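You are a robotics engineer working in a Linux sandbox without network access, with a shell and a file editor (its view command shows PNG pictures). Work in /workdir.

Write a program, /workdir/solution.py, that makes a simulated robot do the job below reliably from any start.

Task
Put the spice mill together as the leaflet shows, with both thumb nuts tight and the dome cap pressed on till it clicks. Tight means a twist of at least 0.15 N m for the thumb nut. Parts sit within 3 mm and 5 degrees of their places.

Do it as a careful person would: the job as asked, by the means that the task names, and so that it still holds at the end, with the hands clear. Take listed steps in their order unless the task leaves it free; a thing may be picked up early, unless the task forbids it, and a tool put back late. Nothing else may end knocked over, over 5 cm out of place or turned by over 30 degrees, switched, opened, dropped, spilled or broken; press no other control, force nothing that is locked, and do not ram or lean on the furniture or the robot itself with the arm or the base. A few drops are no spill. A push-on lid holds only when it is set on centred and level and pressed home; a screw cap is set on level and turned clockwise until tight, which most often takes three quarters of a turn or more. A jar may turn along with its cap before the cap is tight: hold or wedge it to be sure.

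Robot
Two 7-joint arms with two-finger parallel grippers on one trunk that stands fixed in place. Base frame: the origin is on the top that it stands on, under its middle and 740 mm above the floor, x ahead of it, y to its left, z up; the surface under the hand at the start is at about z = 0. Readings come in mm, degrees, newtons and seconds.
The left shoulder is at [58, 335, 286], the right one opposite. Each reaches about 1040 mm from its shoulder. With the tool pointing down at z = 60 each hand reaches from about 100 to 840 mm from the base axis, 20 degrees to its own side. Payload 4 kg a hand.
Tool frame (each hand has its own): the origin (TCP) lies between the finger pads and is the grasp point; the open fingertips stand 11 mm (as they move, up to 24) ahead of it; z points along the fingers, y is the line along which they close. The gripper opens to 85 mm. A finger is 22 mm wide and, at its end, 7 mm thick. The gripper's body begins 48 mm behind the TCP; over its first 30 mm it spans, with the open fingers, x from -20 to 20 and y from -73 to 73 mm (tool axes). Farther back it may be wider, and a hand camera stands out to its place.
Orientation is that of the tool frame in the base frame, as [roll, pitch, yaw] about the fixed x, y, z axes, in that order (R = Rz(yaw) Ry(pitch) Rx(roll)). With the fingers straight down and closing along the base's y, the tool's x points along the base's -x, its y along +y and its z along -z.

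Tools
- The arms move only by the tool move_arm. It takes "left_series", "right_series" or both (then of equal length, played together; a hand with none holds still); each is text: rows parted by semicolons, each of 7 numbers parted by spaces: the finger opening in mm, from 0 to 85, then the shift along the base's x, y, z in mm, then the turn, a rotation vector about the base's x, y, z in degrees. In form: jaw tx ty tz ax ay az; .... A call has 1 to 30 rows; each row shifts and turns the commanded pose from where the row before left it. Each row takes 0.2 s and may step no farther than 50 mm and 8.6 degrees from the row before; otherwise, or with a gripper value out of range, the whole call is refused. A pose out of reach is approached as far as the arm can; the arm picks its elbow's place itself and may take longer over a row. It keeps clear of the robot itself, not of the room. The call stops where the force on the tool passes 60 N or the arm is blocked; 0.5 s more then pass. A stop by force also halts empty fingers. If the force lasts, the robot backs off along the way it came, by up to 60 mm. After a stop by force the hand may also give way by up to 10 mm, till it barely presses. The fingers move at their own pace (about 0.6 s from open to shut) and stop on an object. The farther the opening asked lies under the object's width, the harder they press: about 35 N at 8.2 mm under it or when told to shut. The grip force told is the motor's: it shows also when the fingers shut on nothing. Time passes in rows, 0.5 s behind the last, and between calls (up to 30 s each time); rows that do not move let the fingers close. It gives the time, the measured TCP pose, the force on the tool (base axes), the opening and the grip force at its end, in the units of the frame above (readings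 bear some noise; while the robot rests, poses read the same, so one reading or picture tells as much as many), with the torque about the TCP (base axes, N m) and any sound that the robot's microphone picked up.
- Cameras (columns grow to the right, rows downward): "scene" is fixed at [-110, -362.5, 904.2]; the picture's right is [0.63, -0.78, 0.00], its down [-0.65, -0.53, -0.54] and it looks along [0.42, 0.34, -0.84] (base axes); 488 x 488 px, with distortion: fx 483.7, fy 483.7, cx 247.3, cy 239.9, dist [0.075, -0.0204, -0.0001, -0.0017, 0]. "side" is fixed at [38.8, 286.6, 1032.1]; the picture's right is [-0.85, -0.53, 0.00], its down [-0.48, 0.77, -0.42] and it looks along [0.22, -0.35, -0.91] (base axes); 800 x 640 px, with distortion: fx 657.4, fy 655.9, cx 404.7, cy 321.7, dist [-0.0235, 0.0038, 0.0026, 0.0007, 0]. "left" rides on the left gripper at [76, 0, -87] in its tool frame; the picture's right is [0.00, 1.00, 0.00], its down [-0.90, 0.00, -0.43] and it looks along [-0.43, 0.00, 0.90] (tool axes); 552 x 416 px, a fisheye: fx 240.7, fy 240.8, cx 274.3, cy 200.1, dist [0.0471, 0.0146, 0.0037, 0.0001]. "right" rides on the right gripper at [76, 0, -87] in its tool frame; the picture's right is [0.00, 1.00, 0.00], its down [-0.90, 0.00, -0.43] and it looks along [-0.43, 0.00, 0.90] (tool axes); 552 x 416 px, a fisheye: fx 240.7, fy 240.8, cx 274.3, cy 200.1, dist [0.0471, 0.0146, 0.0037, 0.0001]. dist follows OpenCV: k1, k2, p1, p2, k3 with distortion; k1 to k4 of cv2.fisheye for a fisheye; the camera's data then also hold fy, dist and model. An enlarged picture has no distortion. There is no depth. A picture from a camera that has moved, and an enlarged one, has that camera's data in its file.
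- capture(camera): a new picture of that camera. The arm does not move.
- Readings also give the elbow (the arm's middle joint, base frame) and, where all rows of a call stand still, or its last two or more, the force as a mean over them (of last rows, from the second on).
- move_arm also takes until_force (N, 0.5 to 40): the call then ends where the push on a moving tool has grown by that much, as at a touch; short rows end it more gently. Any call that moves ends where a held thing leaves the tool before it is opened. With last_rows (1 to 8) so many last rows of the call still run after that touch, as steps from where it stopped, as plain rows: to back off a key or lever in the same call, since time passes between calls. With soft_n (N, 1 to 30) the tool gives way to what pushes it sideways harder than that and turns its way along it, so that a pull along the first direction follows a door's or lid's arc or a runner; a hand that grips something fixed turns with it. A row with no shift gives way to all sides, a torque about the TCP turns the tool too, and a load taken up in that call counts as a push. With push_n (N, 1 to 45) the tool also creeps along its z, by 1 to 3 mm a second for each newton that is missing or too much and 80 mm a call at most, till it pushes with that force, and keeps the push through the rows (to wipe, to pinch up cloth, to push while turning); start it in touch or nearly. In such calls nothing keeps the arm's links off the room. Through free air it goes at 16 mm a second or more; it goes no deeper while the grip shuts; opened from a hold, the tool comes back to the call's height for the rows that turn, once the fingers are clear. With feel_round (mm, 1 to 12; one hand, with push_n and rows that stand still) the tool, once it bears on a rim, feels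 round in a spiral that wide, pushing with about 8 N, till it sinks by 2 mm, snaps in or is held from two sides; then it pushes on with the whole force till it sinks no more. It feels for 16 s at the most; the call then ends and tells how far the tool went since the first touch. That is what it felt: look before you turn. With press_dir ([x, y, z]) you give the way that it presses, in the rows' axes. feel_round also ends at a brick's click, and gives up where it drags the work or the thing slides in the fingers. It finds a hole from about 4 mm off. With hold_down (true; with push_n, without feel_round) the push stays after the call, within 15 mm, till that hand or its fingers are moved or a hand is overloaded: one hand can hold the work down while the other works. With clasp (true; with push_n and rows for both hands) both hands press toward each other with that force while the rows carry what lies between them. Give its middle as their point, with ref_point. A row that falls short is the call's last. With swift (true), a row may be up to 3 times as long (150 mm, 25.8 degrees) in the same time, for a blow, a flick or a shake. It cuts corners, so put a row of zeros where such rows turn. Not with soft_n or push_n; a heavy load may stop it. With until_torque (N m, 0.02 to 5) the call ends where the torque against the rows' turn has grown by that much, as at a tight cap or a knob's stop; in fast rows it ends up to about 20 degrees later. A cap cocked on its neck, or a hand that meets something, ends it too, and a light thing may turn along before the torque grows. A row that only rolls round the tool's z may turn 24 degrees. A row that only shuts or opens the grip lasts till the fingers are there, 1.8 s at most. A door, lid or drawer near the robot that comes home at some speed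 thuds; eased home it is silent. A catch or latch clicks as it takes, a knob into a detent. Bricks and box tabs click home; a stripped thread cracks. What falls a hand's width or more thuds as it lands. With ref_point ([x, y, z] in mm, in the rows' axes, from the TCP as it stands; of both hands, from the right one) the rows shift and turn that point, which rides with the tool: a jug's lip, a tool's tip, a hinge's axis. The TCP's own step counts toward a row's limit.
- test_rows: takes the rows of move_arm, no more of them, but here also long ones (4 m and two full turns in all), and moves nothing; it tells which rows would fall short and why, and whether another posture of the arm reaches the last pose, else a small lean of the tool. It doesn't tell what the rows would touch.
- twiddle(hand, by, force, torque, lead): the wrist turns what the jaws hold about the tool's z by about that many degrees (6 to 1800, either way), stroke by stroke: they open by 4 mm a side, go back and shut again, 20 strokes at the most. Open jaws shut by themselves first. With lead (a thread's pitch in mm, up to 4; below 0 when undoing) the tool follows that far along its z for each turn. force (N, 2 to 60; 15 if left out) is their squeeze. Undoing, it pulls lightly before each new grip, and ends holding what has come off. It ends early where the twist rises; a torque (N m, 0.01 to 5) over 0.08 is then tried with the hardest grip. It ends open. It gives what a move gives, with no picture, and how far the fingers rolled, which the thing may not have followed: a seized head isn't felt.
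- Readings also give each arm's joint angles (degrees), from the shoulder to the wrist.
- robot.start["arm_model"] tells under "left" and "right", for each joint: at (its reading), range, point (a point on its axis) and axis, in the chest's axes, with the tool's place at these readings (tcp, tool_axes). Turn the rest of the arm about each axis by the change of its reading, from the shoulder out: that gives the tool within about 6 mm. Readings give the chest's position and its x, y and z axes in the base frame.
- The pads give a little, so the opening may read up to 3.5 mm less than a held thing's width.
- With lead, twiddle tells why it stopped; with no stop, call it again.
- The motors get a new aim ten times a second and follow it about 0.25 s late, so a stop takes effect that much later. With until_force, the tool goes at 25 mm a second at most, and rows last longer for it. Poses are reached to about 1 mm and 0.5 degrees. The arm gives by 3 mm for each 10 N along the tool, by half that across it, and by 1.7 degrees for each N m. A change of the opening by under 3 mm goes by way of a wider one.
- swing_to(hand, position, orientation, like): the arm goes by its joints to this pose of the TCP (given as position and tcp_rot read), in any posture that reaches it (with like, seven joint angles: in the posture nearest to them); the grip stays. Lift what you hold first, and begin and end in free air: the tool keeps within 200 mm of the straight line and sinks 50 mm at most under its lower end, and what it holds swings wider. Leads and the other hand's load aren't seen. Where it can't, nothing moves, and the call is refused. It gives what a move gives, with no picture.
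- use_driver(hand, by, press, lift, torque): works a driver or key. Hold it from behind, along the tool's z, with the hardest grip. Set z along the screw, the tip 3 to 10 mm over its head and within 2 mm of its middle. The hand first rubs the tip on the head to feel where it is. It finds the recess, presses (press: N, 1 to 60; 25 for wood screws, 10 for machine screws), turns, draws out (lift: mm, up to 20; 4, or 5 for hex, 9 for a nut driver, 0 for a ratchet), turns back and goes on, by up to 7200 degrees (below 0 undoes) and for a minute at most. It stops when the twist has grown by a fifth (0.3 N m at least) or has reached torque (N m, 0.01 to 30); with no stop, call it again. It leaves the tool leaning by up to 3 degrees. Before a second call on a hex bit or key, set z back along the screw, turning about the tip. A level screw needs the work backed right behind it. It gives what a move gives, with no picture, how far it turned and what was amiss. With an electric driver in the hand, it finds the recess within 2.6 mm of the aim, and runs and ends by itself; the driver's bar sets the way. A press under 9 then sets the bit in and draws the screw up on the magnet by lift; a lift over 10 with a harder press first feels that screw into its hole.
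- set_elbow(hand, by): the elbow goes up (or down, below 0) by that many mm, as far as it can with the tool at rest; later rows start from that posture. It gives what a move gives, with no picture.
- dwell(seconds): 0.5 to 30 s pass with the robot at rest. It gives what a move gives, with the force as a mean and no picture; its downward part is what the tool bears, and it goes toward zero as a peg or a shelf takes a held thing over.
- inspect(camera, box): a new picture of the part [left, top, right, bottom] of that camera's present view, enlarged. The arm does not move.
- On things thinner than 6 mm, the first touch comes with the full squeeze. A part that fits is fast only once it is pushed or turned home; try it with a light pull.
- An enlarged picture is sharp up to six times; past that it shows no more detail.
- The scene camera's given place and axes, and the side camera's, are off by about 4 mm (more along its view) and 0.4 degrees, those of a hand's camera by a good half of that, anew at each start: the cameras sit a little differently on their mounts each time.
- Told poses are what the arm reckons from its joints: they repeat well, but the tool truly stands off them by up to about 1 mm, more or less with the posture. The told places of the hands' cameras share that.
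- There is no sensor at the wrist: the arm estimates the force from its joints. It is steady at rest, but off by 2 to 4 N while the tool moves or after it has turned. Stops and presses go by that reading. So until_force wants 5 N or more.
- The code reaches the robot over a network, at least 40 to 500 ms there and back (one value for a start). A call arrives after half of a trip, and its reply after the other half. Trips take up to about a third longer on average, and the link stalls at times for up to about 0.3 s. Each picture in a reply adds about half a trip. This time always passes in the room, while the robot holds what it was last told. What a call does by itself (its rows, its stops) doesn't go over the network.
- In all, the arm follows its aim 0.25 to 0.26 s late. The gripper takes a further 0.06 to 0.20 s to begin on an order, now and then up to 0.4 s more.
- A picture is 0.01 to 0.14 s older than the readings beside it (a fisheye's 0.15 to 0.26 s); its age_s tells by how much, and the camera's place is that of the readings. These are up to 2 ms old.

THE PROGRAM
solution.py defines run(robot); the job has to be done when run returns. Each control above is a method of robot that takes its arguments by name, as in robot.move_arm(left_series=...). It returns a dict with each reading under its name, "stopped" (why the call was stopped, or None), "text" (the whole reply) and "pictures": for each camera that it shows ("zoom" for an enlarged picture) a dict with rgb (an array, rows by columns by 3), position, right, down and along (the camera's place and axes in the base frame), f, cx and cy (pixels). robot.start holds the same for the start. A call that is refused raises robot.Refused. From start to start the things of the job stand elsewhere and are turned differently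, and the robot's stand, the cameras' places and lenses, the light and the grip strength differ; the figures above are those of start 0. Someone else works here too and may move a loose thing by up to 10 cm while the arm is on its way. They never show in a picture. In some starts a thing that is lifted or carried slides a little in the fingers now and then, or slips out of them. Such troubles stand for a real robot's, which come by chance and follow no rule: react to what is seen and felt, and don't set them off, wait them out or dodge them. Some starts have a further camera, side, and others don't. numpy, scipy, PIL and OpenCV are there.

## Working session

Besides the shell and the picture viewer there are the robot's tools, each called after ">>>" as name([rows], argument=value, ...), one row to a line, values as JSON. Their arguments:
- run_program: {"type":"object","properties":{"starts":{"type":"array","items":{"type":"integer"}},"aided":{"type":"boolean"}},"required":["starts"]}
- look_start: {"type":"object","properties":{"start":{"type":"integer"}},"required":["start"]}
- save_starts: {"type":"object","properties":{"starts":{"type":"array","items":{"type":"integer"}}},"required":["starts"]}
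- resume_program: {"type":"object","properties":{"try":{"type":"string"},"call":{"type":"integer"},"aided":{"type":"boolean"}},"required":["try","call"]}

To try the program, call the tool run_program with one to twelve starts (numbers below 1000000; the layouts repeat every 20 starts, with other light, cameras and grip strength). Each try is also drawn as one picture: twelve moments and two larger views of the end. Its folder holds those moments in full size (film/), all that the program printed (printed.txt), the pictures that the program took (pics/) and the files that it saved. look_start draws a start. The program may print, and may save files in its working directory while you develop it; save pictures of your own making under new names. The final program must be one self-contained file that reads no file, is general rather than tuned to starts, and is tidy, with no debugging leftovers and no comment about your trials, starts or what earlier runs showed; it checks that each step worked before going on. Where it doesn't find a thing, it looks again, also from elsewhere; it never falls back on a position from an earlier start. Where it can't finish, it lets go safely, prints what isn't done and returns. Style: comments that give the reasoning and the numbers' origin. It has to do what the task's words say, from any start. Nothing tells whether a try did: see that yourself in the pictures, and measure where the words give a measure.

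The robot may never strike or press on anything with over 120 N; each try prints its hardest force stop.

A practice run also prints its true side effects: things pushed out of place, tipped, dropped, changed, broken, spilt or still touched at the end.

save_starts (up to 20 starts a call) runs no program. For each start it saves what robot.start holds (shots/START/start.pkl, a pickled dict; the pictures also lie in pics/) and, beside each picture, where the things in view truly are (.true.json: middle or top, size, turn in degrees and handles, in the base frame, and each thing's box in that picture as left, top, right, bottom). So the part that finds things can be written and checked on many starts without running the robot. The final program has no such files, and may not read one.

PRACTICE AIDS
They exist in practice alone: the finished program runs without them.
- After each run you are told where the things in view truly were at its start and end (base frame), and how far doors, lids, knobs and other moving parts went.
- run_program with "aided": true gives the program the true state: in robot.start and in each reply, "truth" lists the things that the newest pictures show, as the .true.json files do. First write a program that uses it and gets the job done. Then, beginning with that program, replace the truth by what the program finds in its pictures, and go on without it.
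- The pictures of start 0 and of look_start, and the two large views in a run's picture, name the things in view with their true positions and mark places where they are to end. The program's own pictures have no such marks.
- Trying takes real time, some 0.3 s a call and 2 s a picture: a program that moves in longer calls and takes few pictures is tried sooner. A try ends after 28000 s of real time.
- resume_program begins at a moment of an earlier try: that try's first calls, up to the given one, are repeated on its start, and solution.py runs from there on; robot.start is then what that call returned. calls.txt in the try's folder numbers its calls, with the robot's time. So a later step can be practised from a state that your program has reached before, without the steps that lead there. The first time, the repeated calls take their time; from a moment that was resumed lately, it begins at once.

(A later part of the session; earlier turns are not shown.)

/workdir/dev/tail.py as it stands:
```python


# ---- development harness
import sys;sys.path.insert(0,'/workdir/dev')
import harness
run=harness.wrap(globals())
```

View /tmp/m.png

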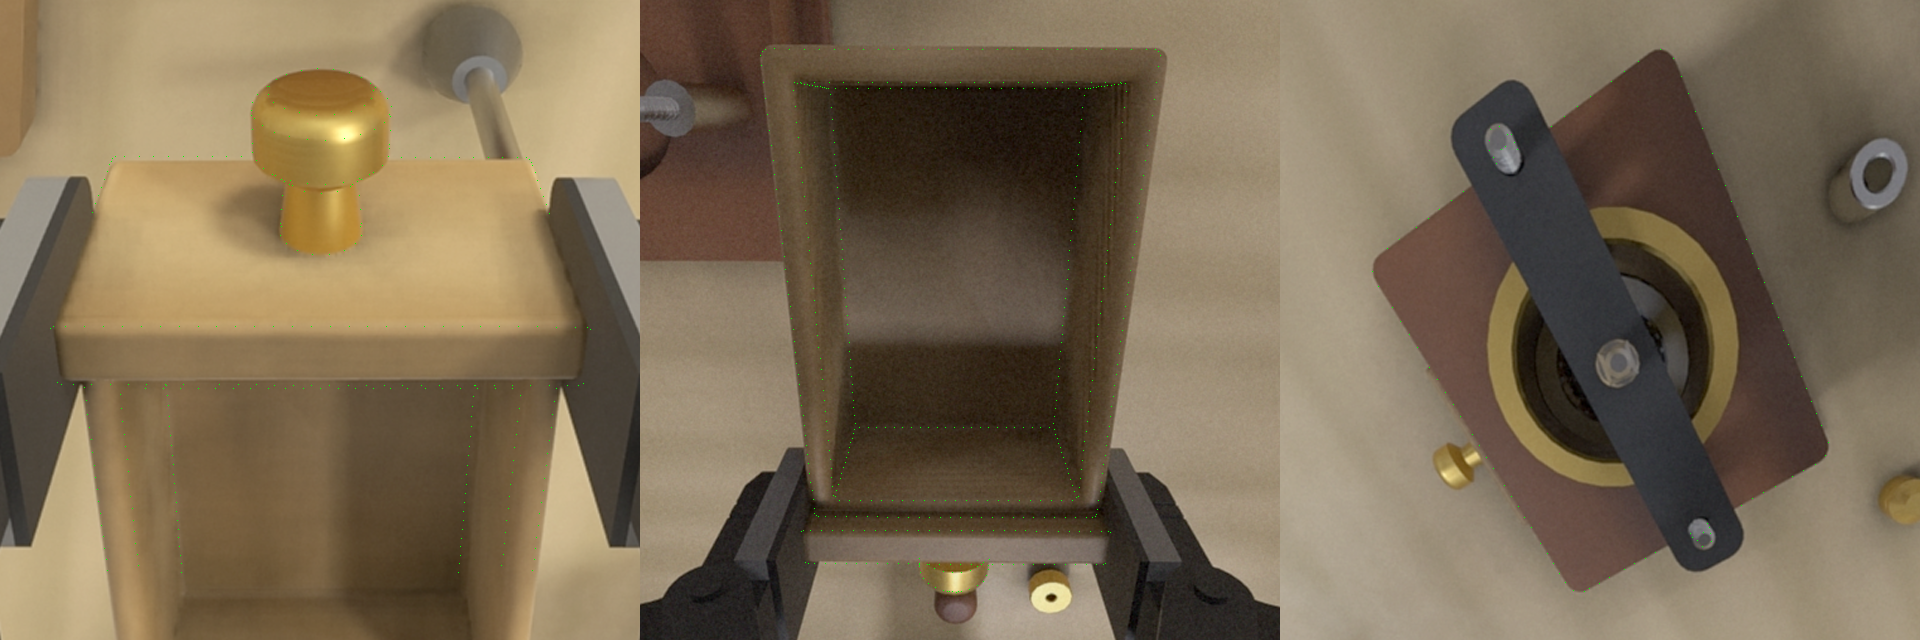

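```bash
cd /workdir && ls && ls src dev && wc -l src/*.py && cat mk.sh && cat src/0*.py src/10_*.py src/20_*.py src/30_*.py
```

```text
dev
lg.sh
lv.sh
mk.sh
mont.py
pics
runs
shots
solution.py
src
start0
dev:
P0.pkl
P1_0.pkl
P1_1.pkl
__pycache__
ba.py
ba2.py
ba3.py
core.py
e1.py
e2.py
e3.py
e4.py
e5.py
e6.py
e7.py
e9.py
ed.py
full.py
harness.py
kin_test.py
lay.py
lib0.py
o2.py
ortho.py
p1.py
rec.py
show.py
spy.py
t1.py
t2.py
t3.py
tail.py

src:
10_geom.py
20_shapes.py
30_parts.py
40_view.py
50_arm.py
60_room.py
70_survey.py
80_plan.py
85_hands.py
90_job.py
   96 src/10_geom.py
  164 src/20_shapes.py
  128 src/30_parts.py
  238 src/40_view.py
  160 src/50_arm.py
  193 src/60_room.py
  149 src/70_survey.py
  136 src/80_plan.py
  141 src/85_hands.py
  272 src/90_job.py
 1677 total
#!/bin/sh
cd /workdir; if [ "$1" = final ]; then cat src/*.py > solution.py; else cat src/*.py dev/tail.py > solution.py; fi; python -c "import solution"
import collections
import functools
import itertools
import math
import operator

import cv2
import numpy as np
from scipy import ndimage
from scipy.spatial import ConvexHull
from scipy.spatial.distance import cdist
from scipy.spatial.transform import Rotation

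# ----------------------------------------------------------------------------
# Poses. Lengths are in mm and angles in degrees; a pose is a 4 x 4 matrix.
# ----------------------------------------------------------------------------

X, Y, Z = np.eye(3)
norm = np.linalg.norm
first = operator.itemgetter(0)


def unit(v):
    return v / (norm(v, axis=-1, keepdims=True) + 1e-12)


def wrap(angle, period=360.0):
    return (angle + period / 2) % period - period / 2


def heading(v):
    return math.degrees(math.atan2(v[1], v[0]))


def angle_between(a, b):
    return math.degrees(math.acos(np.clip(unit(a) @ unit(b), -1, 1)))


def rotation(vector):
    return cv2.Rodrigues(np.radians(np.asarray(vector, float)))[0]


def rotation_vector(matrix):
    return Rotation.from_matrix(matrix[:3, :3]).as_rotvec(degrees=True)


def pose(position=(0, 0, 0), axes=np.eye(3)):
    T = np.eye(4)
    T[:3, :3], T[:3, 3] = axes[:3, :3], position
    return T


def shift(x=0.0, y=0.0, z=0.0):
    return pose((x, y, z))


def turn(x=0.0, y=0.0, z=0.0):
    return pose(axes=rotation((x, y, z)))


def turn_about(point, vector):
    return pose(point) @ turn(*vector) @ pose(-np.asarray(point, float))


def inverse(T):
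    return pose(-T[:3, :3].T @ T[:3, 3], T[:3, :3].T)


def apply(T, points):
    return np.asarray(points) @ T[:3, :3].T + T[:3, 3]


def tilt_of(T):
    return angle_between(T[:3, 2], Z)


def is_upright(T):
    return tilt_of(T) < 1


def around(point, radius):
    return np.asarray(point) + radius * np.vstack([np.eye(3), -np.eye(3)])


def step_between(A, B):
    """Shift and turn, in base axes, that lead from pose A to pose B."""
    return B[:3, 3] - A[:3, 3], rotation_vector(B[:3, :3] @ A[:3, :3].T)


def poses_between(A, B, mm, degrees):
    """Poses along the straight way from A (left out) to B, in steps of at most that size."""
    move, spin = step_between(A, B)
    n = max(1, math.ceil(norm(move) / mm), math.ceil(norm(spin) / degrees))
    return [pose(A[:3, 3] + move * k / n, rotation(spin * k / n) @ A[:3, :3]) for k in range(1, n + 1)]


# ----------------------------------------------------------------------------
# Shapes. One model of a thing serves for finding it and for keeping clear of it.
# ----------------------------------------------------------------------------

def line(a, b, spacing):
    """Rows of (point, tangent) along a straight edge."""
    a, b = np.asarray(a, float), np.asarray(b, float)
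    n = max(1, round(norm(b - a) / spacing))
    along = (np.arange(n)[:, None] + 0.5) / n
    return np.hstack([a + along * (b - a), np.tile(unit(b - a), (n, 1))])


def arc(centre, radius, spacing, start=0.0, span=360.0):
    """Rows of (point, tangent) along a level arc."""
    n = max(1, round(span / 30), round(math.radians(span) * radius / spacing))
    a = np.radians(start + span * (np.arange(n) + 0.5) / n)
    c, s, zero = np.cos(a), np.sin(a), np.zeros(n)
    return np.hstack([centre + radius * np.c_[c, s, zero], np.c_[-s, c, zero]])


def thinned(rows, most):
    return rows[np.linspace(0, len(rows) - 1, min(most, len(rows))).astype(int)]


def moved_edges(T, edges):
    return np.hstack([apply(T, edges[:, :3]), edges[:, 3:] @ T[:3, :3].T])


def lowest(shape, poses):
    """The height of a shape's lowest point, at one pose or at each of an array."""
    return (poses[..., 2, :3] @ shape.hull.T).min(-1) + poses[..., 2, 3]


class Lathe:
    """A body of revolution: (radius, height) pairs from the bottom up, about the z of `frame`."""

    def __init__(self, profile, stuff=None, frame=np.eye(4), smooth=()):
        self.r, self.z = np.array(profile, float).T
        self.stuff, self.frame, self.back, self.smooth = stuff, frame, inverse(frame), smooth

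    def distance(self, points):
        p = apply(self.back, points)
        z = p[..., 2]
        side = np.hypot(p[..., 0], p[..., 1]) - np.interp(z, self.z, self.r)
        return np.maximum(side, np.maximum(self.z[0] - z, z - self.z[-1]))

    def edges(self, spacing):
        rims = [arc(z * Z, r, spacing) for k, (r, z) in enumerate(zip(self.r, self.z)) if k not in self.smooth]
        return moved_edges(self.frame, np.vstack(rims + [np.zeros((0, 6))]))

    def limbs(self, eye, spacing):
        """The lines along which sight rays from `eye` graze the body."""
        e = apply(self.back, eye)
        lines = [np.zeros((0, 6))]
        for r0, z0, r1, z1 in zip(self.r, self.z, self.r[1:], self.z[1:]):
            if z1 - z0 < 1.2:
                continue
            cosine = (r0 + (r1 - r0) * (e[2] - z0) / (z1 - z0)) / (math.hypot(e[0], e[1]) + 1e-9)
            if abs(cosine) < 1:
                for sign in (-1, 1):
                    a = math.atan2(e[1], e[0]) + sign * math.acos(cosine)
                    out = np.array([math.cos(a), math.sin(a), 0])
                    lines.append(line(r0 * out + z0 * Z, r1 * out + z1 * Z, spacing))
        return moved_edges(self.frame, np.vstack(lines))

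    def skin(self, spacing):
        section = np.c_[np.r_[0, self.r, 0], np.zeros(len(self.r) + 2), np.r_[self.z[0], self.z, self.z[-1]]]
        rings = np.vstack([line(a, b, spacing) for a, b in zip(section, section[1:])])
        return apply(self.frame, np.vstack([arc(z * Z, r, spacing)[:, :3] for r, z in rings[:, [0, 2]]]))


class Block:
    """A block given by its x, y and z ranges; its upright edges may be rounded."""

    def __init__(self, x, y, z, stuff=None, corner=0.0):
        ranges = np.array([(-v, v) if np.isscalar(v) else sorted(v) for v in (x, y, z)], float)
        self.mid, self.half = ranges.mean(1), np.ptp(ranges, axis=1) / 2
        self.stuff, self.corner = stuff, corner
        self.signs = np.array([(1, 1, 0), (-1, 1, 0), (-1, -1, 0), (1, -1, 0)])
        self.hubs = self.mid + self.signs * (self.half - corner)

    def distance(self, points):
        d = np.abs(points - self.mid) - self.half
        dx, dy = d[..., 0] + self.corner, d[..., 1] + self.corner
        side = np.hypot(np.maximum(dx, 0), np.maximum(dy, 0)) + np.minimum(np.maximum(dx, dy), 0)
        return np.maximum(side - self.corner, d[..., 2])

    def girdle(self, height, spacing):
        pieces = []
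        for k, out in enumerate((Y, -X, -Y, X)):
            offset = self.corner * out + height * Z
            pieces.append(line(self.hubs[k] + offset, self.hubs[(k + 1) % 4] + offset, spacing))
            if self.corner:
                pieces.append(arc(self.hubs[k] + height * Z, self.corner, spacing, 90 * k, 90))
        return np.vstack(pieces)

    def edges(self, spacing):
        return np.vstack([self.girdle(sign * self.half[2], spacing) for sign in (-1, 1)])

    def limbs(self, eye, spacing):
        lines = [np.zeros((0, 6))]
        for hub, sign in zip(self.hubs, self.signs):
            across = unit(np.array([hub[1] - eye[1], eye[0] - hub[0], 0]))
            grazed = [out for out in (across, -across) if (out * sign >= 0).all()] if self.corner else [across]
            for out in grazed:
                foot = hub + self.corner * out
                lines.append(line(foot - self.half[2] * Z, foot + self.half[2] * Z, spacing))
        return np.vstack(lines)

    def skin(self, spacing):
        xs, ys, zs = (line(-h * X, h * X, spacing)[:, 0] for h in self.half)
        faces = self.mid + np.array(list(itertools.product(xs, ys, (-self.half[2], self.half[2]))))
        return np.vstack([faces] + [self.girdle(z, spacing)[:, :3] for z in zs])


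class Shape:
    """Solids less cuts, with points sampled on its edges and on its skin."""

    def __init__(self, solids, cuts=(), spacing=1.0):
        self.solids, self.cuts, self.spacing = list(solids), list(cuts), spacing
        edges = np.vstack([body.edges(spacing) for body in self.solids + self.cuts])
        self.edges = edges[np.abs(self.distance(edges[:, :3])) < 0.2]
        skins = [(body.skin(2 * spacing), body.stuff) for body in self.solids + self.cuts]
        skin = np.vstack([points for points, _ in skins])
        stuff = np.concatenate([[name or ""] * len(points) for points, name in skins])
        on_surface = np.abs(self.distance(skin)) < 0.05
        self.skin, self.stuff = skin[on_surface], stuff[on_surface]
        self.lumps = [points for points, _ in skins[:len(self.solids)]]
        points = np.vstack([self.edges[:, :3], self.skin])
        self.cloud = points[np.unique(points // 4, axis=0, return_index=True)[1]]
        self.hull = points[ConvexHull(points).vertices]
        self.low, self.high = points.min(0), points.max(0)
        self.centre = (self.low + self.high) / 2
        self.radius = norm(points - self.centre, axis=1).max()

    def distance(self, points):
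        d = np.min([body.distance(points) for body in self.solids], axis=0)
        for cut in self.cuts:
            d = np.maximum(d, -cut.distance(points))
        return d

    def hides(self, points, eye, margin=-0.1):
        """Which points this shape hides from the eye (all in its own frame): walk along each sight ray."""
        ray = unit(eye - points)
        nearest = ((self.centre - points) * ray).sum(1)
        miss = norm(points + nearest[:, None] * ray - self.centre, axis=1)
        half = np.sqrt(np.maximum((self.radius + 2) ** 2 - miss ** 2, 0))
        enter = np.maximum(nearest - half, 0.4)
        leave = np.minimum(nearest + half, norm(eye - points, axis=1) - 25)  # short of the camera's own housing
        hidden = leave > enter
        if hidden.any():
            walk = enter[hidden, None] + (leave - enter)[hidden, None] * np.linspace(0, 1, 36) ** 1.5
            probes = points[hidden, None] + walk[..., None] * ray[hidden, None]
            hidden[hidden] = self.distance(probes).min(1) < margin
        return hidden

    def outline(self, eye, most=900):
        """Rows of (point, tangent) of the edges that show from `eye`."""
        limbs = np.vstack([body.limbs(eye, self.spacing) for body in self.solids + self.cuts
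                           if body in self.solids or isinstance(body, Block)])
        edges = thinned(np.vstack([self.edges, limbs[np.abs(self.distance(limbs[:, :3])) < 0.2]]), most)
        return edges[~self.hides(edges[:, :3], eye)]


# ----------------------------------------------------------------------------
# The mill's parts and the gripper. All sizes are measured on enlarged pictures.
# Each part's origin is in its underside, on the axis by which it is fitted.
# ----------------------------------------------------------------------------

POST_X = 42.0


def bore(radius, bottom, top, x=0.0, y=0.0, stuff=None):
    return Lathe([(radius, bottom - 0.1), (radius, top + 0.1)], stuff, shift(x, y))


def tube(outer, inner, height, spacing):
    """A steel tube with 0.6 mm chamfers."""
    return Shape([Lathe([(outer - 0.6, 0), (outer, 0.6), (outer, height - 0.6), (outer - 0.6, height)], "steel")],
                 [Lathe([(inner + 0.6, -0.1), (inner, 0.6), (inner, height - 0.6), (inner + 0.6, height + 0.1)])],
                 spacing)


SHAPES = {
    "box": Shape(
        [Block(65, 56, (0, 8.5), "walnut", 2), Block(55, 46, (12, 52), "walnut"), Block(57, 48, (52, 59), "walnut", 5)]
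        + [Lathe([(6, 59), (6, 104.7), (2.4, 104.7), (2.4, 123), (1.7, 124)], None, shift(x), smooth=[3])
           for x in (-POST_X, POST_X)],
        [Block(30, (-46.1, 34), (11, 46.3)), bore(22.6, 52.1, 59, stuff="walnut"), bore(3.5, 46, 52),
         bore(4, 46, 52, y=11.5), bore(4, 46, 52, y=-11.5)], 2.0),
    "drawer": Shape(
        [Block(27, (-25.5, 52.5), (0, 32), "beech", 1), Block(29, (-33.5, -25.5), (0, 36), "beech", 1),
         Lathe([(5, 0), (4.3, 8), (8, 11.5), (8, 17), (6, 19)], "brass", shift(0, -33.5, 18) @ turn(x=90))],
        [Block(23, (-21.5, 48.5), (4, 32.1), "beech")], 2.0),
    "ring": tube(22, 14.5, 20, 1.2),
    "spindle": Shape(
        [Lathe([(2, 0), (3, 1), (3, 5), (13.5, 5), (13.5, 9), (7, 24)], "steel", smooth=[4]),
         Lathe([(4, 24), (4, 90), (3.7, 99), (2.2, 99), (2.2, 107), (1.3, 108)], smooth=[2, 4])],
        spacing=0.8),
    "hopper": Shape(
        [Lathe([(27, 0), (27, 13), (29, 22), (29, 45)], "brass", smooth=[1, 2])],
        [Lathe([(22.5, -0.1), (22.5, 44), (23.6, 45.1)], "brass")], 1.5),
    "bridge": Shape(
        [Block(52, 9, (0, 9), "black", 5)], [bore(4.4, 0, 9), bore(3, 0, 9, POST_X), bore(3, 0, 9, -POST_X)], 1.2),
    "nut": Shape(
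        [Lathe([(7, 0), (7, 4), (11.8, 4), (11.8, 13.4), (11.2, 14)], "brass")],
        [Lathe([(2.4, -0.1), (2.4, 13.3), (3.2, 14.1)])], 0.7),
    "collar": tube(9, 4.4, 22, 0.6),
    "crank": Shape(
        [Block((-9, 71), 8, (0, 9), "black", 4),
         Lathe([(6, 9), (11, 23), (11.5, 32), (10, 36), (6.5, 38)], "walnut", shift(63.5), smooth=[1, 2])],
        [Block(3.35, 3.35, (-0.1, 9.1))], 1.0),
    "cap": Shape(
        [Lathe([(9, 0), (9, 7.3), (8.6, 8), (8.6, 10.5), (4.5, 17)], "brass", smooth=[2])], [bore(2.4, 0, 8)], 0.6),
    "holder": Shape([Block(30, 30, (0, 16), "beech", 6)], [bore(3.4, 8, 16)], 1.5),
}

# The spindle counts as round until the crank has to go on its square.
SQUARE = Shape([Lathe([(4, 89), (4, 90)], smooth=[0]), Block(3, 3, (90, 99)),
                Lathe([(2.2, 99), (2.2, 107), (1.3, 108)], smooth=[1])], spacing=0.4)

# The ways in which a part can lie on the table, as turns from upright, nearest to upright first.
RESTS = {
    "box": [],
    "holder": [],
    "drawer": [(-90, 0, 0), (0, 90, 0), (0, -90, 0), (183, 0, 0)],
    "ring": [(90, 0, 0)],
    "spindle": [(96.5, 0, 0)],
    "hopper": [(90, 0, 0), (180, 0, 0)],
    "bridge": [(90, 0, 0)],
    "nut": [(90, 0, 0), (180, 0, 0)],
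    "collar": [(90, 0, 0)],
    "crank": [(82, 0, 0), (-82, 0, 0)],
    "cap": [(90, 0, 0), (125, 0, 0), (180, 0, 0)],
}
# The least turn about its own z after which a part looks the same; 0 for round ones.
PERIOD = {"box": 360, "drawer": 360, "crank": 360, "bridge": 180, "holder": 90}
ALIKE_UPSIDE_DOWN = ("ring", "bridge", "collar")

# The trunk with its leaning mast and the arms' columns; the leaflet, an A3 board leaning back over its foot.
TRUNK = Shape([Lathe([(47, 0), (47, 50), (36, 50), (36, 90)]), Block((-112, 72), 30, (90, 112)),
               Lathe([(19, 0), (19, 350)], None, shift(z=112) @ turn(y=-14))], spacing=5)
COLUMN = Shape([Lathe([(48, 0), (48, 330)])], spacing=7)
LEAFLET = [(Shape([Block((0, 193), 210, (0, 3))], spacing=8), np.eye(4)),
           (Shape([Block((0, 297), 210, (-3, 0))], spacing=6), shift(z=3) @ turn(y=-62))]


def resting(name, lean=(0, 0, 0)):
    """The pose of a part that lies on the table, turned by `lean`, with its middle over the origin."""
    points = apply(turn(*lean), SHAPES[name].hull)
    middle = apply(turn(*lean), SHAPES[name].centre)
    return shift(-middle[0], -middle[1], -points[:, 2].min()) @ turn(*lean)


def ways_to_lie(name, lean, spot, step=10):
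    """The poses of a part that lies at a spot, turned every way that makes a difference."""
    period = PERIOD.get(name, step) if lean[0] % 180 == lean[1] == 0 else 360
    return [pose(spot) @ turn(z=yaw) @ resting(name, lean) for yaw in range(0, period, step)]


def play(name, T):
    """How far a lying part's pose may be off in each of its six freedoms; a fallen one may lean on something."""
    return [9, 9, 0, 0, 0, 9 * (name in PERIOD)] if is_upright(T) else [9, 9, 1.5, 4, 4, 9]


def fingertip(opening):
    """How far the fingertips stand ahead of the TCP: they swing on 57 mm links, from 11 (open) to 24 (shut)."""
    return 24.3 - 57 * (1 - math.sqrt(1 - ((opening / 2 - 5.7) / 57) ** 2))


@functools.cache
def hand_shape(opening):
    """The gripper, its camera and the arm's last link, in the tool frame."""
    tip, half = fingertip(opening), opening / 2
    solids = [Block(25, 42, (-105, -48)), Block((-52, -25), 17, (-118, -80)), Block((35, 100), 14, (-143, -80)),
              Block((35, 80), 46, (-170, -143)), Lathe([(50, -350), (46, -143), (38, -143), (38, -100)])]
    for side in (1, -1):
        solids += [Block(x, (side * half, side * y), z) for x, y, z in (
            (11, half + 7.5, (tip - 37.5, tip)), (8, half + 13.5, (tip - 45, tip - 6.5)),
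            (20, half + 33, (tip - 60, tip - 37.5)), (20, max(half + 33, 64), (-100, tip - 56)))]
    return Shape(solids, spacing=5)


def pad_strips(y, z):
    """The light strips that the finger pads show to the hand's camera."""
    return Shape([Block((10.99, 11), side * np.array(y), z) for side in (1, -1)], spacing=0.7)


OPEN = 85
PAD_STRIPS = {0: pad_strips((0.92, 5.65), (-13.0, 20.75)), OPEN: pad_strips((44.24, 49.37), (-26.0, 7.85))}

cat: 'src/0*.py': No such file or directory
```

```bash
cd /workdir && cat src/40_*.py src/50_*.py
```

```text
# ----------------------------------------------------------------------------
# Pictures, and fitting shapes to them.
# ----------------------------------------------------------------------------

# Mean and spread of each material's tone (see View) less the table's, over parts in many pictures.
TONES = {
    "table": ((-0.1, 0, 0), (0.3, 0.035, 0.04)),
    "beech": ((-0.4, 0.14, -0.08), (0.4, 0.05, 0.06)),
    "black": ((-0.85, -0.14, 0.21), (0.35, 0.07, 0.08)),
    "brass": ((-0.4, 0.15, -0.38), (0.5, 0.09, 0.13)),
    "steel": ((-0.4, -0.06, 0.12), (0.5, 0.08, 0.11)),
    "walnut": ((-0.65, 0.31, 0.04), (0.4, 0.1, 0.06)),
}


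def camera_pose(picture):
    axes = np.array([picture["right"], picture["down"], picture["along"]], float).T
    return pose(picture["position"], Rotation.from_matrix(axes).as_matrix())


def project(lens, camera, points):
    """Pixels of points, for the pinhole, radial and fisheye lens models."""
    x, y, z = np.moveaxis(apply(inverse(camera), points), -1, 0)
    if lens.get("model") == "fisheye":
        r = np.hypot(x, y) + 1e-9
        t = np.arctan2(r, z)
        gain = t * np.polyval([*lens["dist"][::-1], 1], t * t) / r
        u, v = x * gain, y * gain
    else:
        u, v = x / np.maximum(z, 1), y / np.maximum(z, 1)
        if lens.get("model") == "radial":
            k1, k2, p1, p2, k3 = lens["dist"]
            r2 = np.minimum(u * u + v * v, 2)
            gain = np.polyval([k3, k2, k1, 1], r2)
            u, v = (u * gain + 2 * p1 * u * v + p2 * (r2 + 2 * u * u),
                    v * gain + 2 * p2 * u * v + p1 * (r2 + 2 * v * v))
    return np.stack([lens["f"] * u + lens["cx"], lens.get("fy", lens["f"]) * v + lens["cy"]], -1)


def sample(image, pixels):
    """Values of an image at an array of rows by columns of pixels."""
    pixels = np.clip(pixels, -1e4, 1e4).astype(np.float32)
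    return cv2.remap(image, pixels[..., 0], pixels[..., 1], cv2.INTER_LINEAR, borderMode=cv2.BORDER_REPLICATE)


def doubled(normals):
    """Directions with their angles doubled, so that opposite ones agree."""
    nx, ny = normals.T
    return np.c_[nx * nx - ny * ny, 2 * nx * ny]


class View:
    """A picture with its camera, and the known bodies (shape, pose) that stand in its way."""

    def __init__(self, picture, camera=None, screens=(), table_tone=None):
        self.lens, self.rgb, self.screens = picture, np.asarray(picture["rgb"]), list(screens)
        self.table_tone = table_tone
        self.camera = camera_pose(picture) if camera is None else camera
        self.size = np.array(self.rgb.shape[1::-1])
        # Logarithms make contrasts independent of the light; the offset keeps the grain of black parts down.
        r, g, b = np.moveaxis(np.log(self.rgb.astype(np.float32) + 12), -1, 0)
        self.tone = np.dstack([(r + g + b) / 3, 1.5 * (r - g), b - g])
        self.blurred, self.likeness, self.grain = map(functools.cache, (self.blurred, self.likeness, self.grain))

    @property
    def eye(self):
        return self.camera[:3, 3]

    def project(self, points):
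        return project(self.lens, self.camera, points)

    def shows(self, pixels, border=3):
        return ((pixels >= border) & (pixels < self.size - border)).all(-1)

    def slope(self, point, directions):
        """Pixels per mm as the point moves along each of the directions (one column each)."""
        return (self.project(point + np.asarray(directions)) - self.project(point)).T

    def scale(self, point):
        """Pixels per mm across the line of sight."""
        return np.linalg.svd(self.slope(point, np.eye(3)), compute_uv=False)[1]

    def blurred(self, sigma):
        return cv2.GaussianBlur(self.tone, (0, 0), sigma)

    def likeness(self, stuff):
        """For each pixel, the chance that it shows this material and not the table or anything else."""
        def density(name):
            mean, spread = np.float32(TONES[name])
            return np.exp(-0.5 * (((self.blurred(1.2) - self.table_tone - mean) / spread) ** 2).sum(-1))
        own = density(stuff)
        return own / (own + 0.02 + (0 if stuff == "table" else 3 * density("table")))

    def grain(self, sigma):
        """Cosine and sine of twice the direction across the edge at each pixel; near zero where there is none."""
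        dx, dy = (cv2.Sobel(self.blurred(sigma), -1, *order, scale=2.5 * sigma / 8) for order in ((1, 0), (0, 1)))
        field = np.dstack([(dx * dx - dy * dy).sum(-1), (2 * dx * dy).sum(-1)])
        return field / (norm(field, axis=-1, keepdims=True) + 0.15 ** 2)

    def covered(self):
        """The pixels that the known bodies cover, with a fringe for their shadows."""
        mask = np.zeros(self.rgb.shape[:2], np.uint8)
        for shape, T in self.screens:
            for lump in shape.lumps:
                points = apply(T, lump)
                ahead = points[apply(inverse(self.camera), points)[:, 2] > 20]
                if len(ahead):
                    cv2.fillConvexPoly(mask, cv2.convexHull(self.project(ahead).round().astype(np.int32)), 1)
        return cv2.dilate(mask, np.ones((7, 7))) > 0

    def screened(self, points):
        hidden = np.zeros(len(points), bool)
        for shape, T in self.screens:
            back = inverse(T)
            hidden |= shape.hides(apply(back, points), apply(back, self.eye), margin=0.2)
        return hidden

    def outline(self, shape, T, most=900):
        """The shape's edges that this picture shows, in the shape's own frame."""
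        edges = shape.outline(apply(inverse(T), self.eye), most)
        points = apply(T, edges[:, :3])
        return edges[self.shows(self.project(points)) & ~self.screened(points)]

    def faces(self, shape, T, most):
        """Points of the shape's skin that face this camera, in the base frame, and their materials."""
        some = thinned(np.flatnonzero(shape.stuff != ""), most)
        some = some[~shape.hides(shape.skin[some], apply(inverse(T), self.eye))]
        return apply(T, shape.skin[some]), shape.stuff[some]

    def colour_match(self, pixels, stuffs):
        """For each row of pixels, how well they show the materials that they should."""
        return sum(sample(self.likeness(stuff), pixels[:, stuffs == stuff]).sum(1)
                   for stuff in set(stuffs)) / max(len(stuffs), 1) + np.zeros(len(pixels))

    def trace(self, edges):
        """Pixels and unit normals of edges given in the base frame."""
        pixels = self.project(edges[:, :3])
        along = unit(self.project(edges[:, :3] + 0.05 * edges[:, 3:]) - pixels)
        return pixels, np.c_[-along[:, 1], along[:, 0]]

    def nearest_edges(self, pixels, normals, reach):
        """Offset along each normal to the likeliest edge within `reach` pixels, and its sureness (0 to 1)."""
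        sigma = min(3, max(1, round(reach / 5)))
        offsets = np.arange(-math.ceil(2 * reach) - 3, math.ceil(2 * reach) + 4) / 2
        profile = sample(self.blurred(sigma), pixels[:, None] + offsets[:, None] * normals[:, None])
        # Times 2.5 sigma, the gradient's peak is the height of the step that made it.
        step = norm(profile[:, 4:] - profile[:, :-4], axis=2) / 2 * 2.5 * math.hypot(sigma, 1)
        before, here, after, offsets = step[:, :-2], step[:, 1:-1], step[:, 2:], offsets[3:-3]
        sure = np.clip((here - 0.05) / 0.12, 0, 1) * ((here >= before) & (here > after))
        best = np.arange(len(pixels)), np.argmax(sure * here ** 0.25 * np.exp(-(offsets / reach) ** 2), axis=1)
        bend = np.minimum(before[best] - 2 * here[best] + after[best], -1e-6)
        return offsets[best[1]] + np.clip(0.25 * (before[best] - after[best]) / bend, -0.25, 0.25), sure[best]


def fit(sights, T, frame, spread, reach):
    """Refine a pose by laying shapes' outlines on the edges in pictures; `sights` holds (view, shape) pairs.

    The pose may shift along and turn about the axes of `frame` by about `spread` (three mm, three degrees).
    Edges are sought `reach` mm away at first, then ever nearer. Also gives the share of the outline that was found.
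    """
    def moved(x):
        return frame @ shift(*x[:3]) @ turn(*x[3:]) @ inverse(frame) @ T

    x, stiffness = np.zeros(6), np.diag(1 / np.maximum(spread, 1e-3) ** 2)
    scales = [view.scale(apply(T, shape.centre)) for view, shape in sights]
    for stage, share in enumerate((1, 0.7, 0.5, 0.3, 0.15, 0, 0)):
        if stage % 3 == 0:
            outlines = [view.outline(shape, moved(x)) for view, shape in sights]
        rows = []
        for (view, _), edges, scale in zip(sights, outlines, scales):
            if len(edges) < 12:
                return T, 0.0
            near = max(reach * share, 0.6, 3 / scale)
            pixels, normals = view.trace(moved_edges(moved(x), edges))
            offsets, sure = view.nearest_edges(pixels, normals, near * scale)
            slopes = [((view.project(apply(moved(x + dx), edges[:, :3])) - pixels) * normals).sum(1) / scale / 0.01
                      for dx in 0.01 * np.eye(6)]
            rows.append(np.c_[offsets / scale, sure, np.full(len(sure), near), np.transpose(slopes)])
        rows = np.vstack(rows)
        (offsets, sure, near), slopes, step = rows[:, :3].T, rows[:, 3:], np.zeros(6)
        for _ in range(5):
            agree = sure / (1 + ((offsets - slopes @ step) / (0.6 * near)) ** 2) ** 2
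            # Errors along an outline hang together, so all of it counts as 20 independent points.
            weighted = slopes.T * agree * 20 / len(rows) / (0.3 * near) ** 2
            step = np.linalg.solve(weighted @ slopes + stiffness, weighted @ offsets - stiffness @ x)
        x = x + step
    return moved(x), float(np.mean(sure * (np.abs(offsets) < 0.7 * near)))


def search(view, shape, poses, reach):
    """Slide each pose over the level by up to `reach` mm; the best matches of edges and colour, best first."""
    blur = max(0.7, shape.radius / 20, reach / 100)
    steps = np.arange(-reach, reach + 1, 1.4 * blur)
    slides = np.float32(list(itertools.product(steps, steps)))
    grain = view.grain(round(max(1.0, blur * view.scale(apply(poses[0], shape.centre))), 1))

    def slid(points, slides):
        pixels = view.project(points)
        slopes = np.float32([view.project(points + axis) - pixels for axis in (X, Y)])
        return np.float32(pixels) + np.tensordot(slides, slopes, 1)

    matches = []
    for T in poses:
        points, stuffs = view.faces(shape, T, 80)
        some = slides[np.argsort(-view.colour_match(slid(thinned(points, 12), slides), thinned(stuffs, 12)))[:1500]]
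        edges = moved_edges(T, shape.outline(apply(inverse(T), view.eye), 160))
        field = sample(grain, slid(edges[:, :3], some)).reshape(len(some), -1)
        score = field @ np.float32(doubled(view.trace(edges)[1])).ravel() / len(edges)
        best = np.argsort(-score)[:30]
        score = score[best] + 0.4 * view.colour_match(slid(points, some[best]), stuffs)
        matches.append((score.max(), shift(*some[best[score.argmax()]]) @ T))
    return sorted(matches, key=first, reverse=True)


def likelihood(view, shape, T):
    """How surely the picture shows the shape at that pose: fine edges in place, and the right colours."""
    edges = moved_edges(T, view.outline(shape, T, 400))
    points, stuffs = view.faces(shape, T, 200)
    seen = view.shows(view.project(points)) & ~view.screened(points)
    if len(edges) < 30 or seen.mean() < 0.4:
        return 0.0
    pixels, normals = view.trace(edges)
    blur = view.scale(apply(T, shape.centre)) * (0.3 + shape.radius / 150)
    edge_match = (sample(view.grain(round(max(1.2, blur), 1)), pixels[None])[0] * doubled(normals)).sum(1).mean()
    colour_match = view.colour_match(view.project(points[seen])[None], stuffs[seen])[0]
    # Small shapes match by chance more easily than large ones.
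    return edge_match * math.sqrt(colour_match) + 0.1 * math.log(shape.radius / 15)


def recognise(view, name, poses, reach):
    """The likelihood and the pose of a part that lies within `reach` mm of one of the poses."""
    shape, found = SHAPES[name], []
    for _, T in search(view, shape, poses, reach)[:3]:
        T, _ = fit([(view, shape)], T, pose(apply(T, shape.centre)), play(name, T), 1 + shape.radius / 12)
        found.append((likelihood(view, shape, T) + 0.1 * is_upright(T), T))
    return max(found, key=first)


# ----------------------------------------------------------------------------
# One arm: its kinematics, its moves and its camera.
# ----------------------------------------------------------------------------

WRIST_TO_TCP = 309.5
SPANS = (262, 718)  # the elbow's range puts the wrist 245 to 735 mm from the shoulder
TALLEST = 130.0  # mm; no loose thing stands higher than the box's posts
CRUISE = TALLEST + 35  # the TCP's height for an empty hand on its way
TOUCH = 6.0  # N; the force estimate is off by up to 4 N while the arm moves


class Setback(Exception):
    """Something didn't go as planned; the step is begun again from what can be seen."""


def downward(x, y, z, yaw=0.0):
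    """The tool pointing straight down, its camera side toward `yaw`."""
    return shift(x, y, z) @ turn(z=yaw) @ turn(x=180)


def yaw_of(tools):
    """The `yaw` of tool poses, once they are leant back to point straight down."""
    return np.degrees(np.arctan2(tools[..., 1, 0] + tools[..., 0, 1], tools[..., 0, 0] - tools[..., 1, 1]))


class Arm:
    def __init__(self, robot, side, last_seen):
        self.robot, self.side, self.last_seen = robot, side, last_seen
        model = robot.start["arm_model"][side]
        chest = pose(robot.start["chest position"], np.array(robot.start["chest axes"]).T)
        self.joint_points = apply(chest, model["point"])
        self.joint_axes = unit(np.array(model["axis"]) @ chest[:3, :3].T)
        self.joint_zero, self.limits = np.array(model["at"]), np.array(model["range"])
        self.tool_zero = chest @ pose(model["tcp"], Rotation.from_matrix(np.array(model["tool_axes"]).T).as_matrix())
        self.read(robot.start)
        self.aim, self.jaw = self.tool.copy(), self.opening
        self.lens = robot.start["pictures"][side]
        self.mount = inverse(self.tool) @ camera_pose(self.lens)
        self.table_tone = None
        self.load = None
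        self.shoulder = np.r_[self.joint_points[0, :2], chest[2, 3]]
        self.set_home(370, 0, 330)

    def set_home(self, ahead, aside, height):
        """Home is where the arm waits: ahead of the shoulder, with the elbow up and every roll joint in mid range."""
        azimuth = heading((ahead, aside))
        self.home = downward(self.shoulder[0] + ahead, self.shoulder[1] + aside, height, azimuth)
        self.home_joints = self.follow(np.array([-azimuth, 0, 0, 90, 0, 90, 0]), self.home)

    def read(self, reply):
        self.tool = pose(reply[self.side + "_position"],
                         Rotation.from_euler("xyz", reply[self.side + "_tcp_rot"], degrees=True).as_matrix())
        self.joints = np.array(reply[self.side + "_joint angles"])
        self.width = reply[self.side + "_grip_width"]
        self.opening = int(np.clip(round(self.width), 0, OPEN))
        self.reply = reply

    def forward(self, joints):
        """The tool's pose, and a point and an axis for each joint."""
        R, t, points, axes = np.eye(3), np.zeros(3), np.empty((7, 3)), np.empty((7, 3))
        for k, angle in enumerate(joints - self.joint_zero):
            points[k], axes[k] = R @ self.joint_points[k] + t, R @ self.joint_axes[k]
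            Q = rotation(axes[k] * angle)
            R, t = Q @ R, Q @ (t - points[k]) + points[k]
        return pose(t, R) @ self.tool_zero, points, axes

    def follow(self, joints, target):
        """The joints at a nearby pose. Like the robot's own controller, this takes the least joint motion."""
        for _ in range(8):
            tool, points, axes = self.forward(joints)
            move, spin = step_between(tool, target)
            if norm(move) < 1 and norm(spin) < 0.3:
                return joints
            jacobian = np.vstack([np.cross(axes, tool[:3, 3] - points).T / 1000, axes.T])
            error = np.r_[move / 1000, np.radians(spin)]
            joints = joints + np.degrees(jacobian.T @ np.linalg.solve(jacobian @ jacobian.T + 1e-6 * np.eye(6), error))
        return None

    def links(self, joints):
        """Points along the upper arm, the forearm and the hand."""
        tool, points, _ = self.forward(joints)
        knots = [self.shoulder, points[3], apply(tool, -WRIST_TO_TCP * Z), apply(tool, -120 * Z)]
        return np.vstack([np.linspace(a, b, 8) for a, b in zip(knots, knots[1:])])

    def span(self, tools):
        """From the shoulder to the wrist, for an array of tool poses."""
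        return tools[..., :3, 3] - WRIST_TO_TCP * tools[..., :3, 2] - self.shoulder

    def strain(self, tools):
        """A cost for an array of tool poses: small for an easy posture, infinite for one out of reach."""
        span = self.span(tools)
        length = norm(span, axis=-1)
        tilt = np.degrees(np.arccos(np.clip(-tools[..., 2, 2], -1, 1)))
        roll = np.abs(wrap(yaw_of(tools) - np.degrees(np.arctan2(span[..., 1], span[..., 0]))))
        cost = (tilt / 12) ** 2 + (roll / 80) ** 2 + ((length - 480) / 190) ** 4
        return np.where((length > SPANS[0]) & (length < SPANS[1] - 15) & (tilt < 58) & (roll < 150), cost, np.inf)

    def move(self, *targets, jaw=None, speed=160, rest=0, **options):
        """Go straight from target to target at `speed` mm a second. True if a stop that was asked for ended it."""
        self.jaw = self.jaw if jaw is None else jaw
        poses = [self.aim]
        for target in targets or [self.aim]:
            poses += poses_between(poses[-1], target, speed * 0.2, 8.4)
        poses += poses[-1:] * rest
        for k in range(0, len(poses) - 1, 30):
            some = poses[k:k + 31]
            rows = [np.r_[self.jaw, np.concatenate(step_between(a, b))] for a, b in zip(some, some[1:])]
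            series = "; ".join(" ".join(f"{value:.3f}" for value in row) for row in rows)
            self.read(self.robot.move_arm(**{self.side + "_series": series}, **options))
            stopped, short = self.reply["stopped"], "out of reach" in self.reply["text"]
            self.aim = self.tool.copy() if stopped or short or "push_n" in options else some[-1]
            if self.load and self.width < max(1.5, self.load.width - 7):
                name, self.load = self.load.name, None
                self.last_seen[name] = self.tool[:3, 3] * (1, 1, 0)
                raise Setback(f"the {name} slipped out of the fingers")
            if stopped and "as was asked" in stopped:
                return True
            if stopped or short:
                raise Setback(f"the {self.side} arm didn't get there: {stopped or 'out of reach'}")
        return False

    def lower(self, target, jaw=None):
        """Come down to a pose in free air; feel the way at the heights where something may have been put."""
        bottom = lowest(self.load.shape, target @ self.load.pose) if self.load else lowest(hand_shape(0), target)
        wary = min(TALLEST - bottom, self.aim[2, 3] - target[2, 3])
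        if wary < 3:
            self.move(target, jaw=jaw, rest=1)
            return
        if jaw is not None or norm(shift(z=wary) @ target - self.aim) > 0.01:
            self.move(shift(z=wary) @ target, jaw=jaw)
        if self.move(target, speed=25, rest=1, until_force=2 * TOUCH):
            raise Setback(f"the {self.side} hand met something on its way down")

    def swing_home(self):
        """Go home by the joints, which also undoes the twist that the elbow gathers over many moves."""
        self.read(self.robot.swing_to(hand=self.side, position=self.home[:3, 3].tolist(),
                                      orientation=[180, 0, float(yaw_of(self.home))], like=self.home_joints.tolist()))
        self.aim = self.home.copy()

    def zoom(self, points):
        """An enlarged picture that holds the points. Under 92 pixels a box shows no more detail."""
        pixels = project(self.lens, self.tool @ self.mount, points)
        size = np.array(np.shape(self.lens["rgb"])[1::-1])
        half = min(max(np.ptp(pixels, axis=0).max() / 2, 46), size.min() / 2)
        middle = np.clip((pixels.min(0) + pixels.max(0)) / 2, half, size - half)
        box = [int(round(v)) for v in (*(middle - half), *(middle + half))]
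        return self.robot.inspect(camera=self.side, box=box)["pictures"]["zoom"]

    def calibrate(self):
        """The camera sits some millimetres off its told place; the finger pads in its view tell by how much."""
        sights = []
        for opening, strips in PAD_STRIPS.items():
            self.move(jaw=opening, rest=3)
            sights.append((View(self.zoom(apply(self.tool, 1.3 * strips.hull)), self.mount), strips))
        T, found = np.eye(4), 0.0
        for start in (shift(x, y) for x in (0, -3, 3) for y in (0, -2.5, 2.5)):
            T, found = max((T, found), fit(sights, start, self.mount, [3, 3, 4, 0.3, 0.3, 0.3], 3), key=lambda f: f[1])
        self.mount = inverse(fit(sights, T, self.mount, [9, 9, 9, 0.6, 0.6, 0.6], 1)[0]) @ self.mount
```

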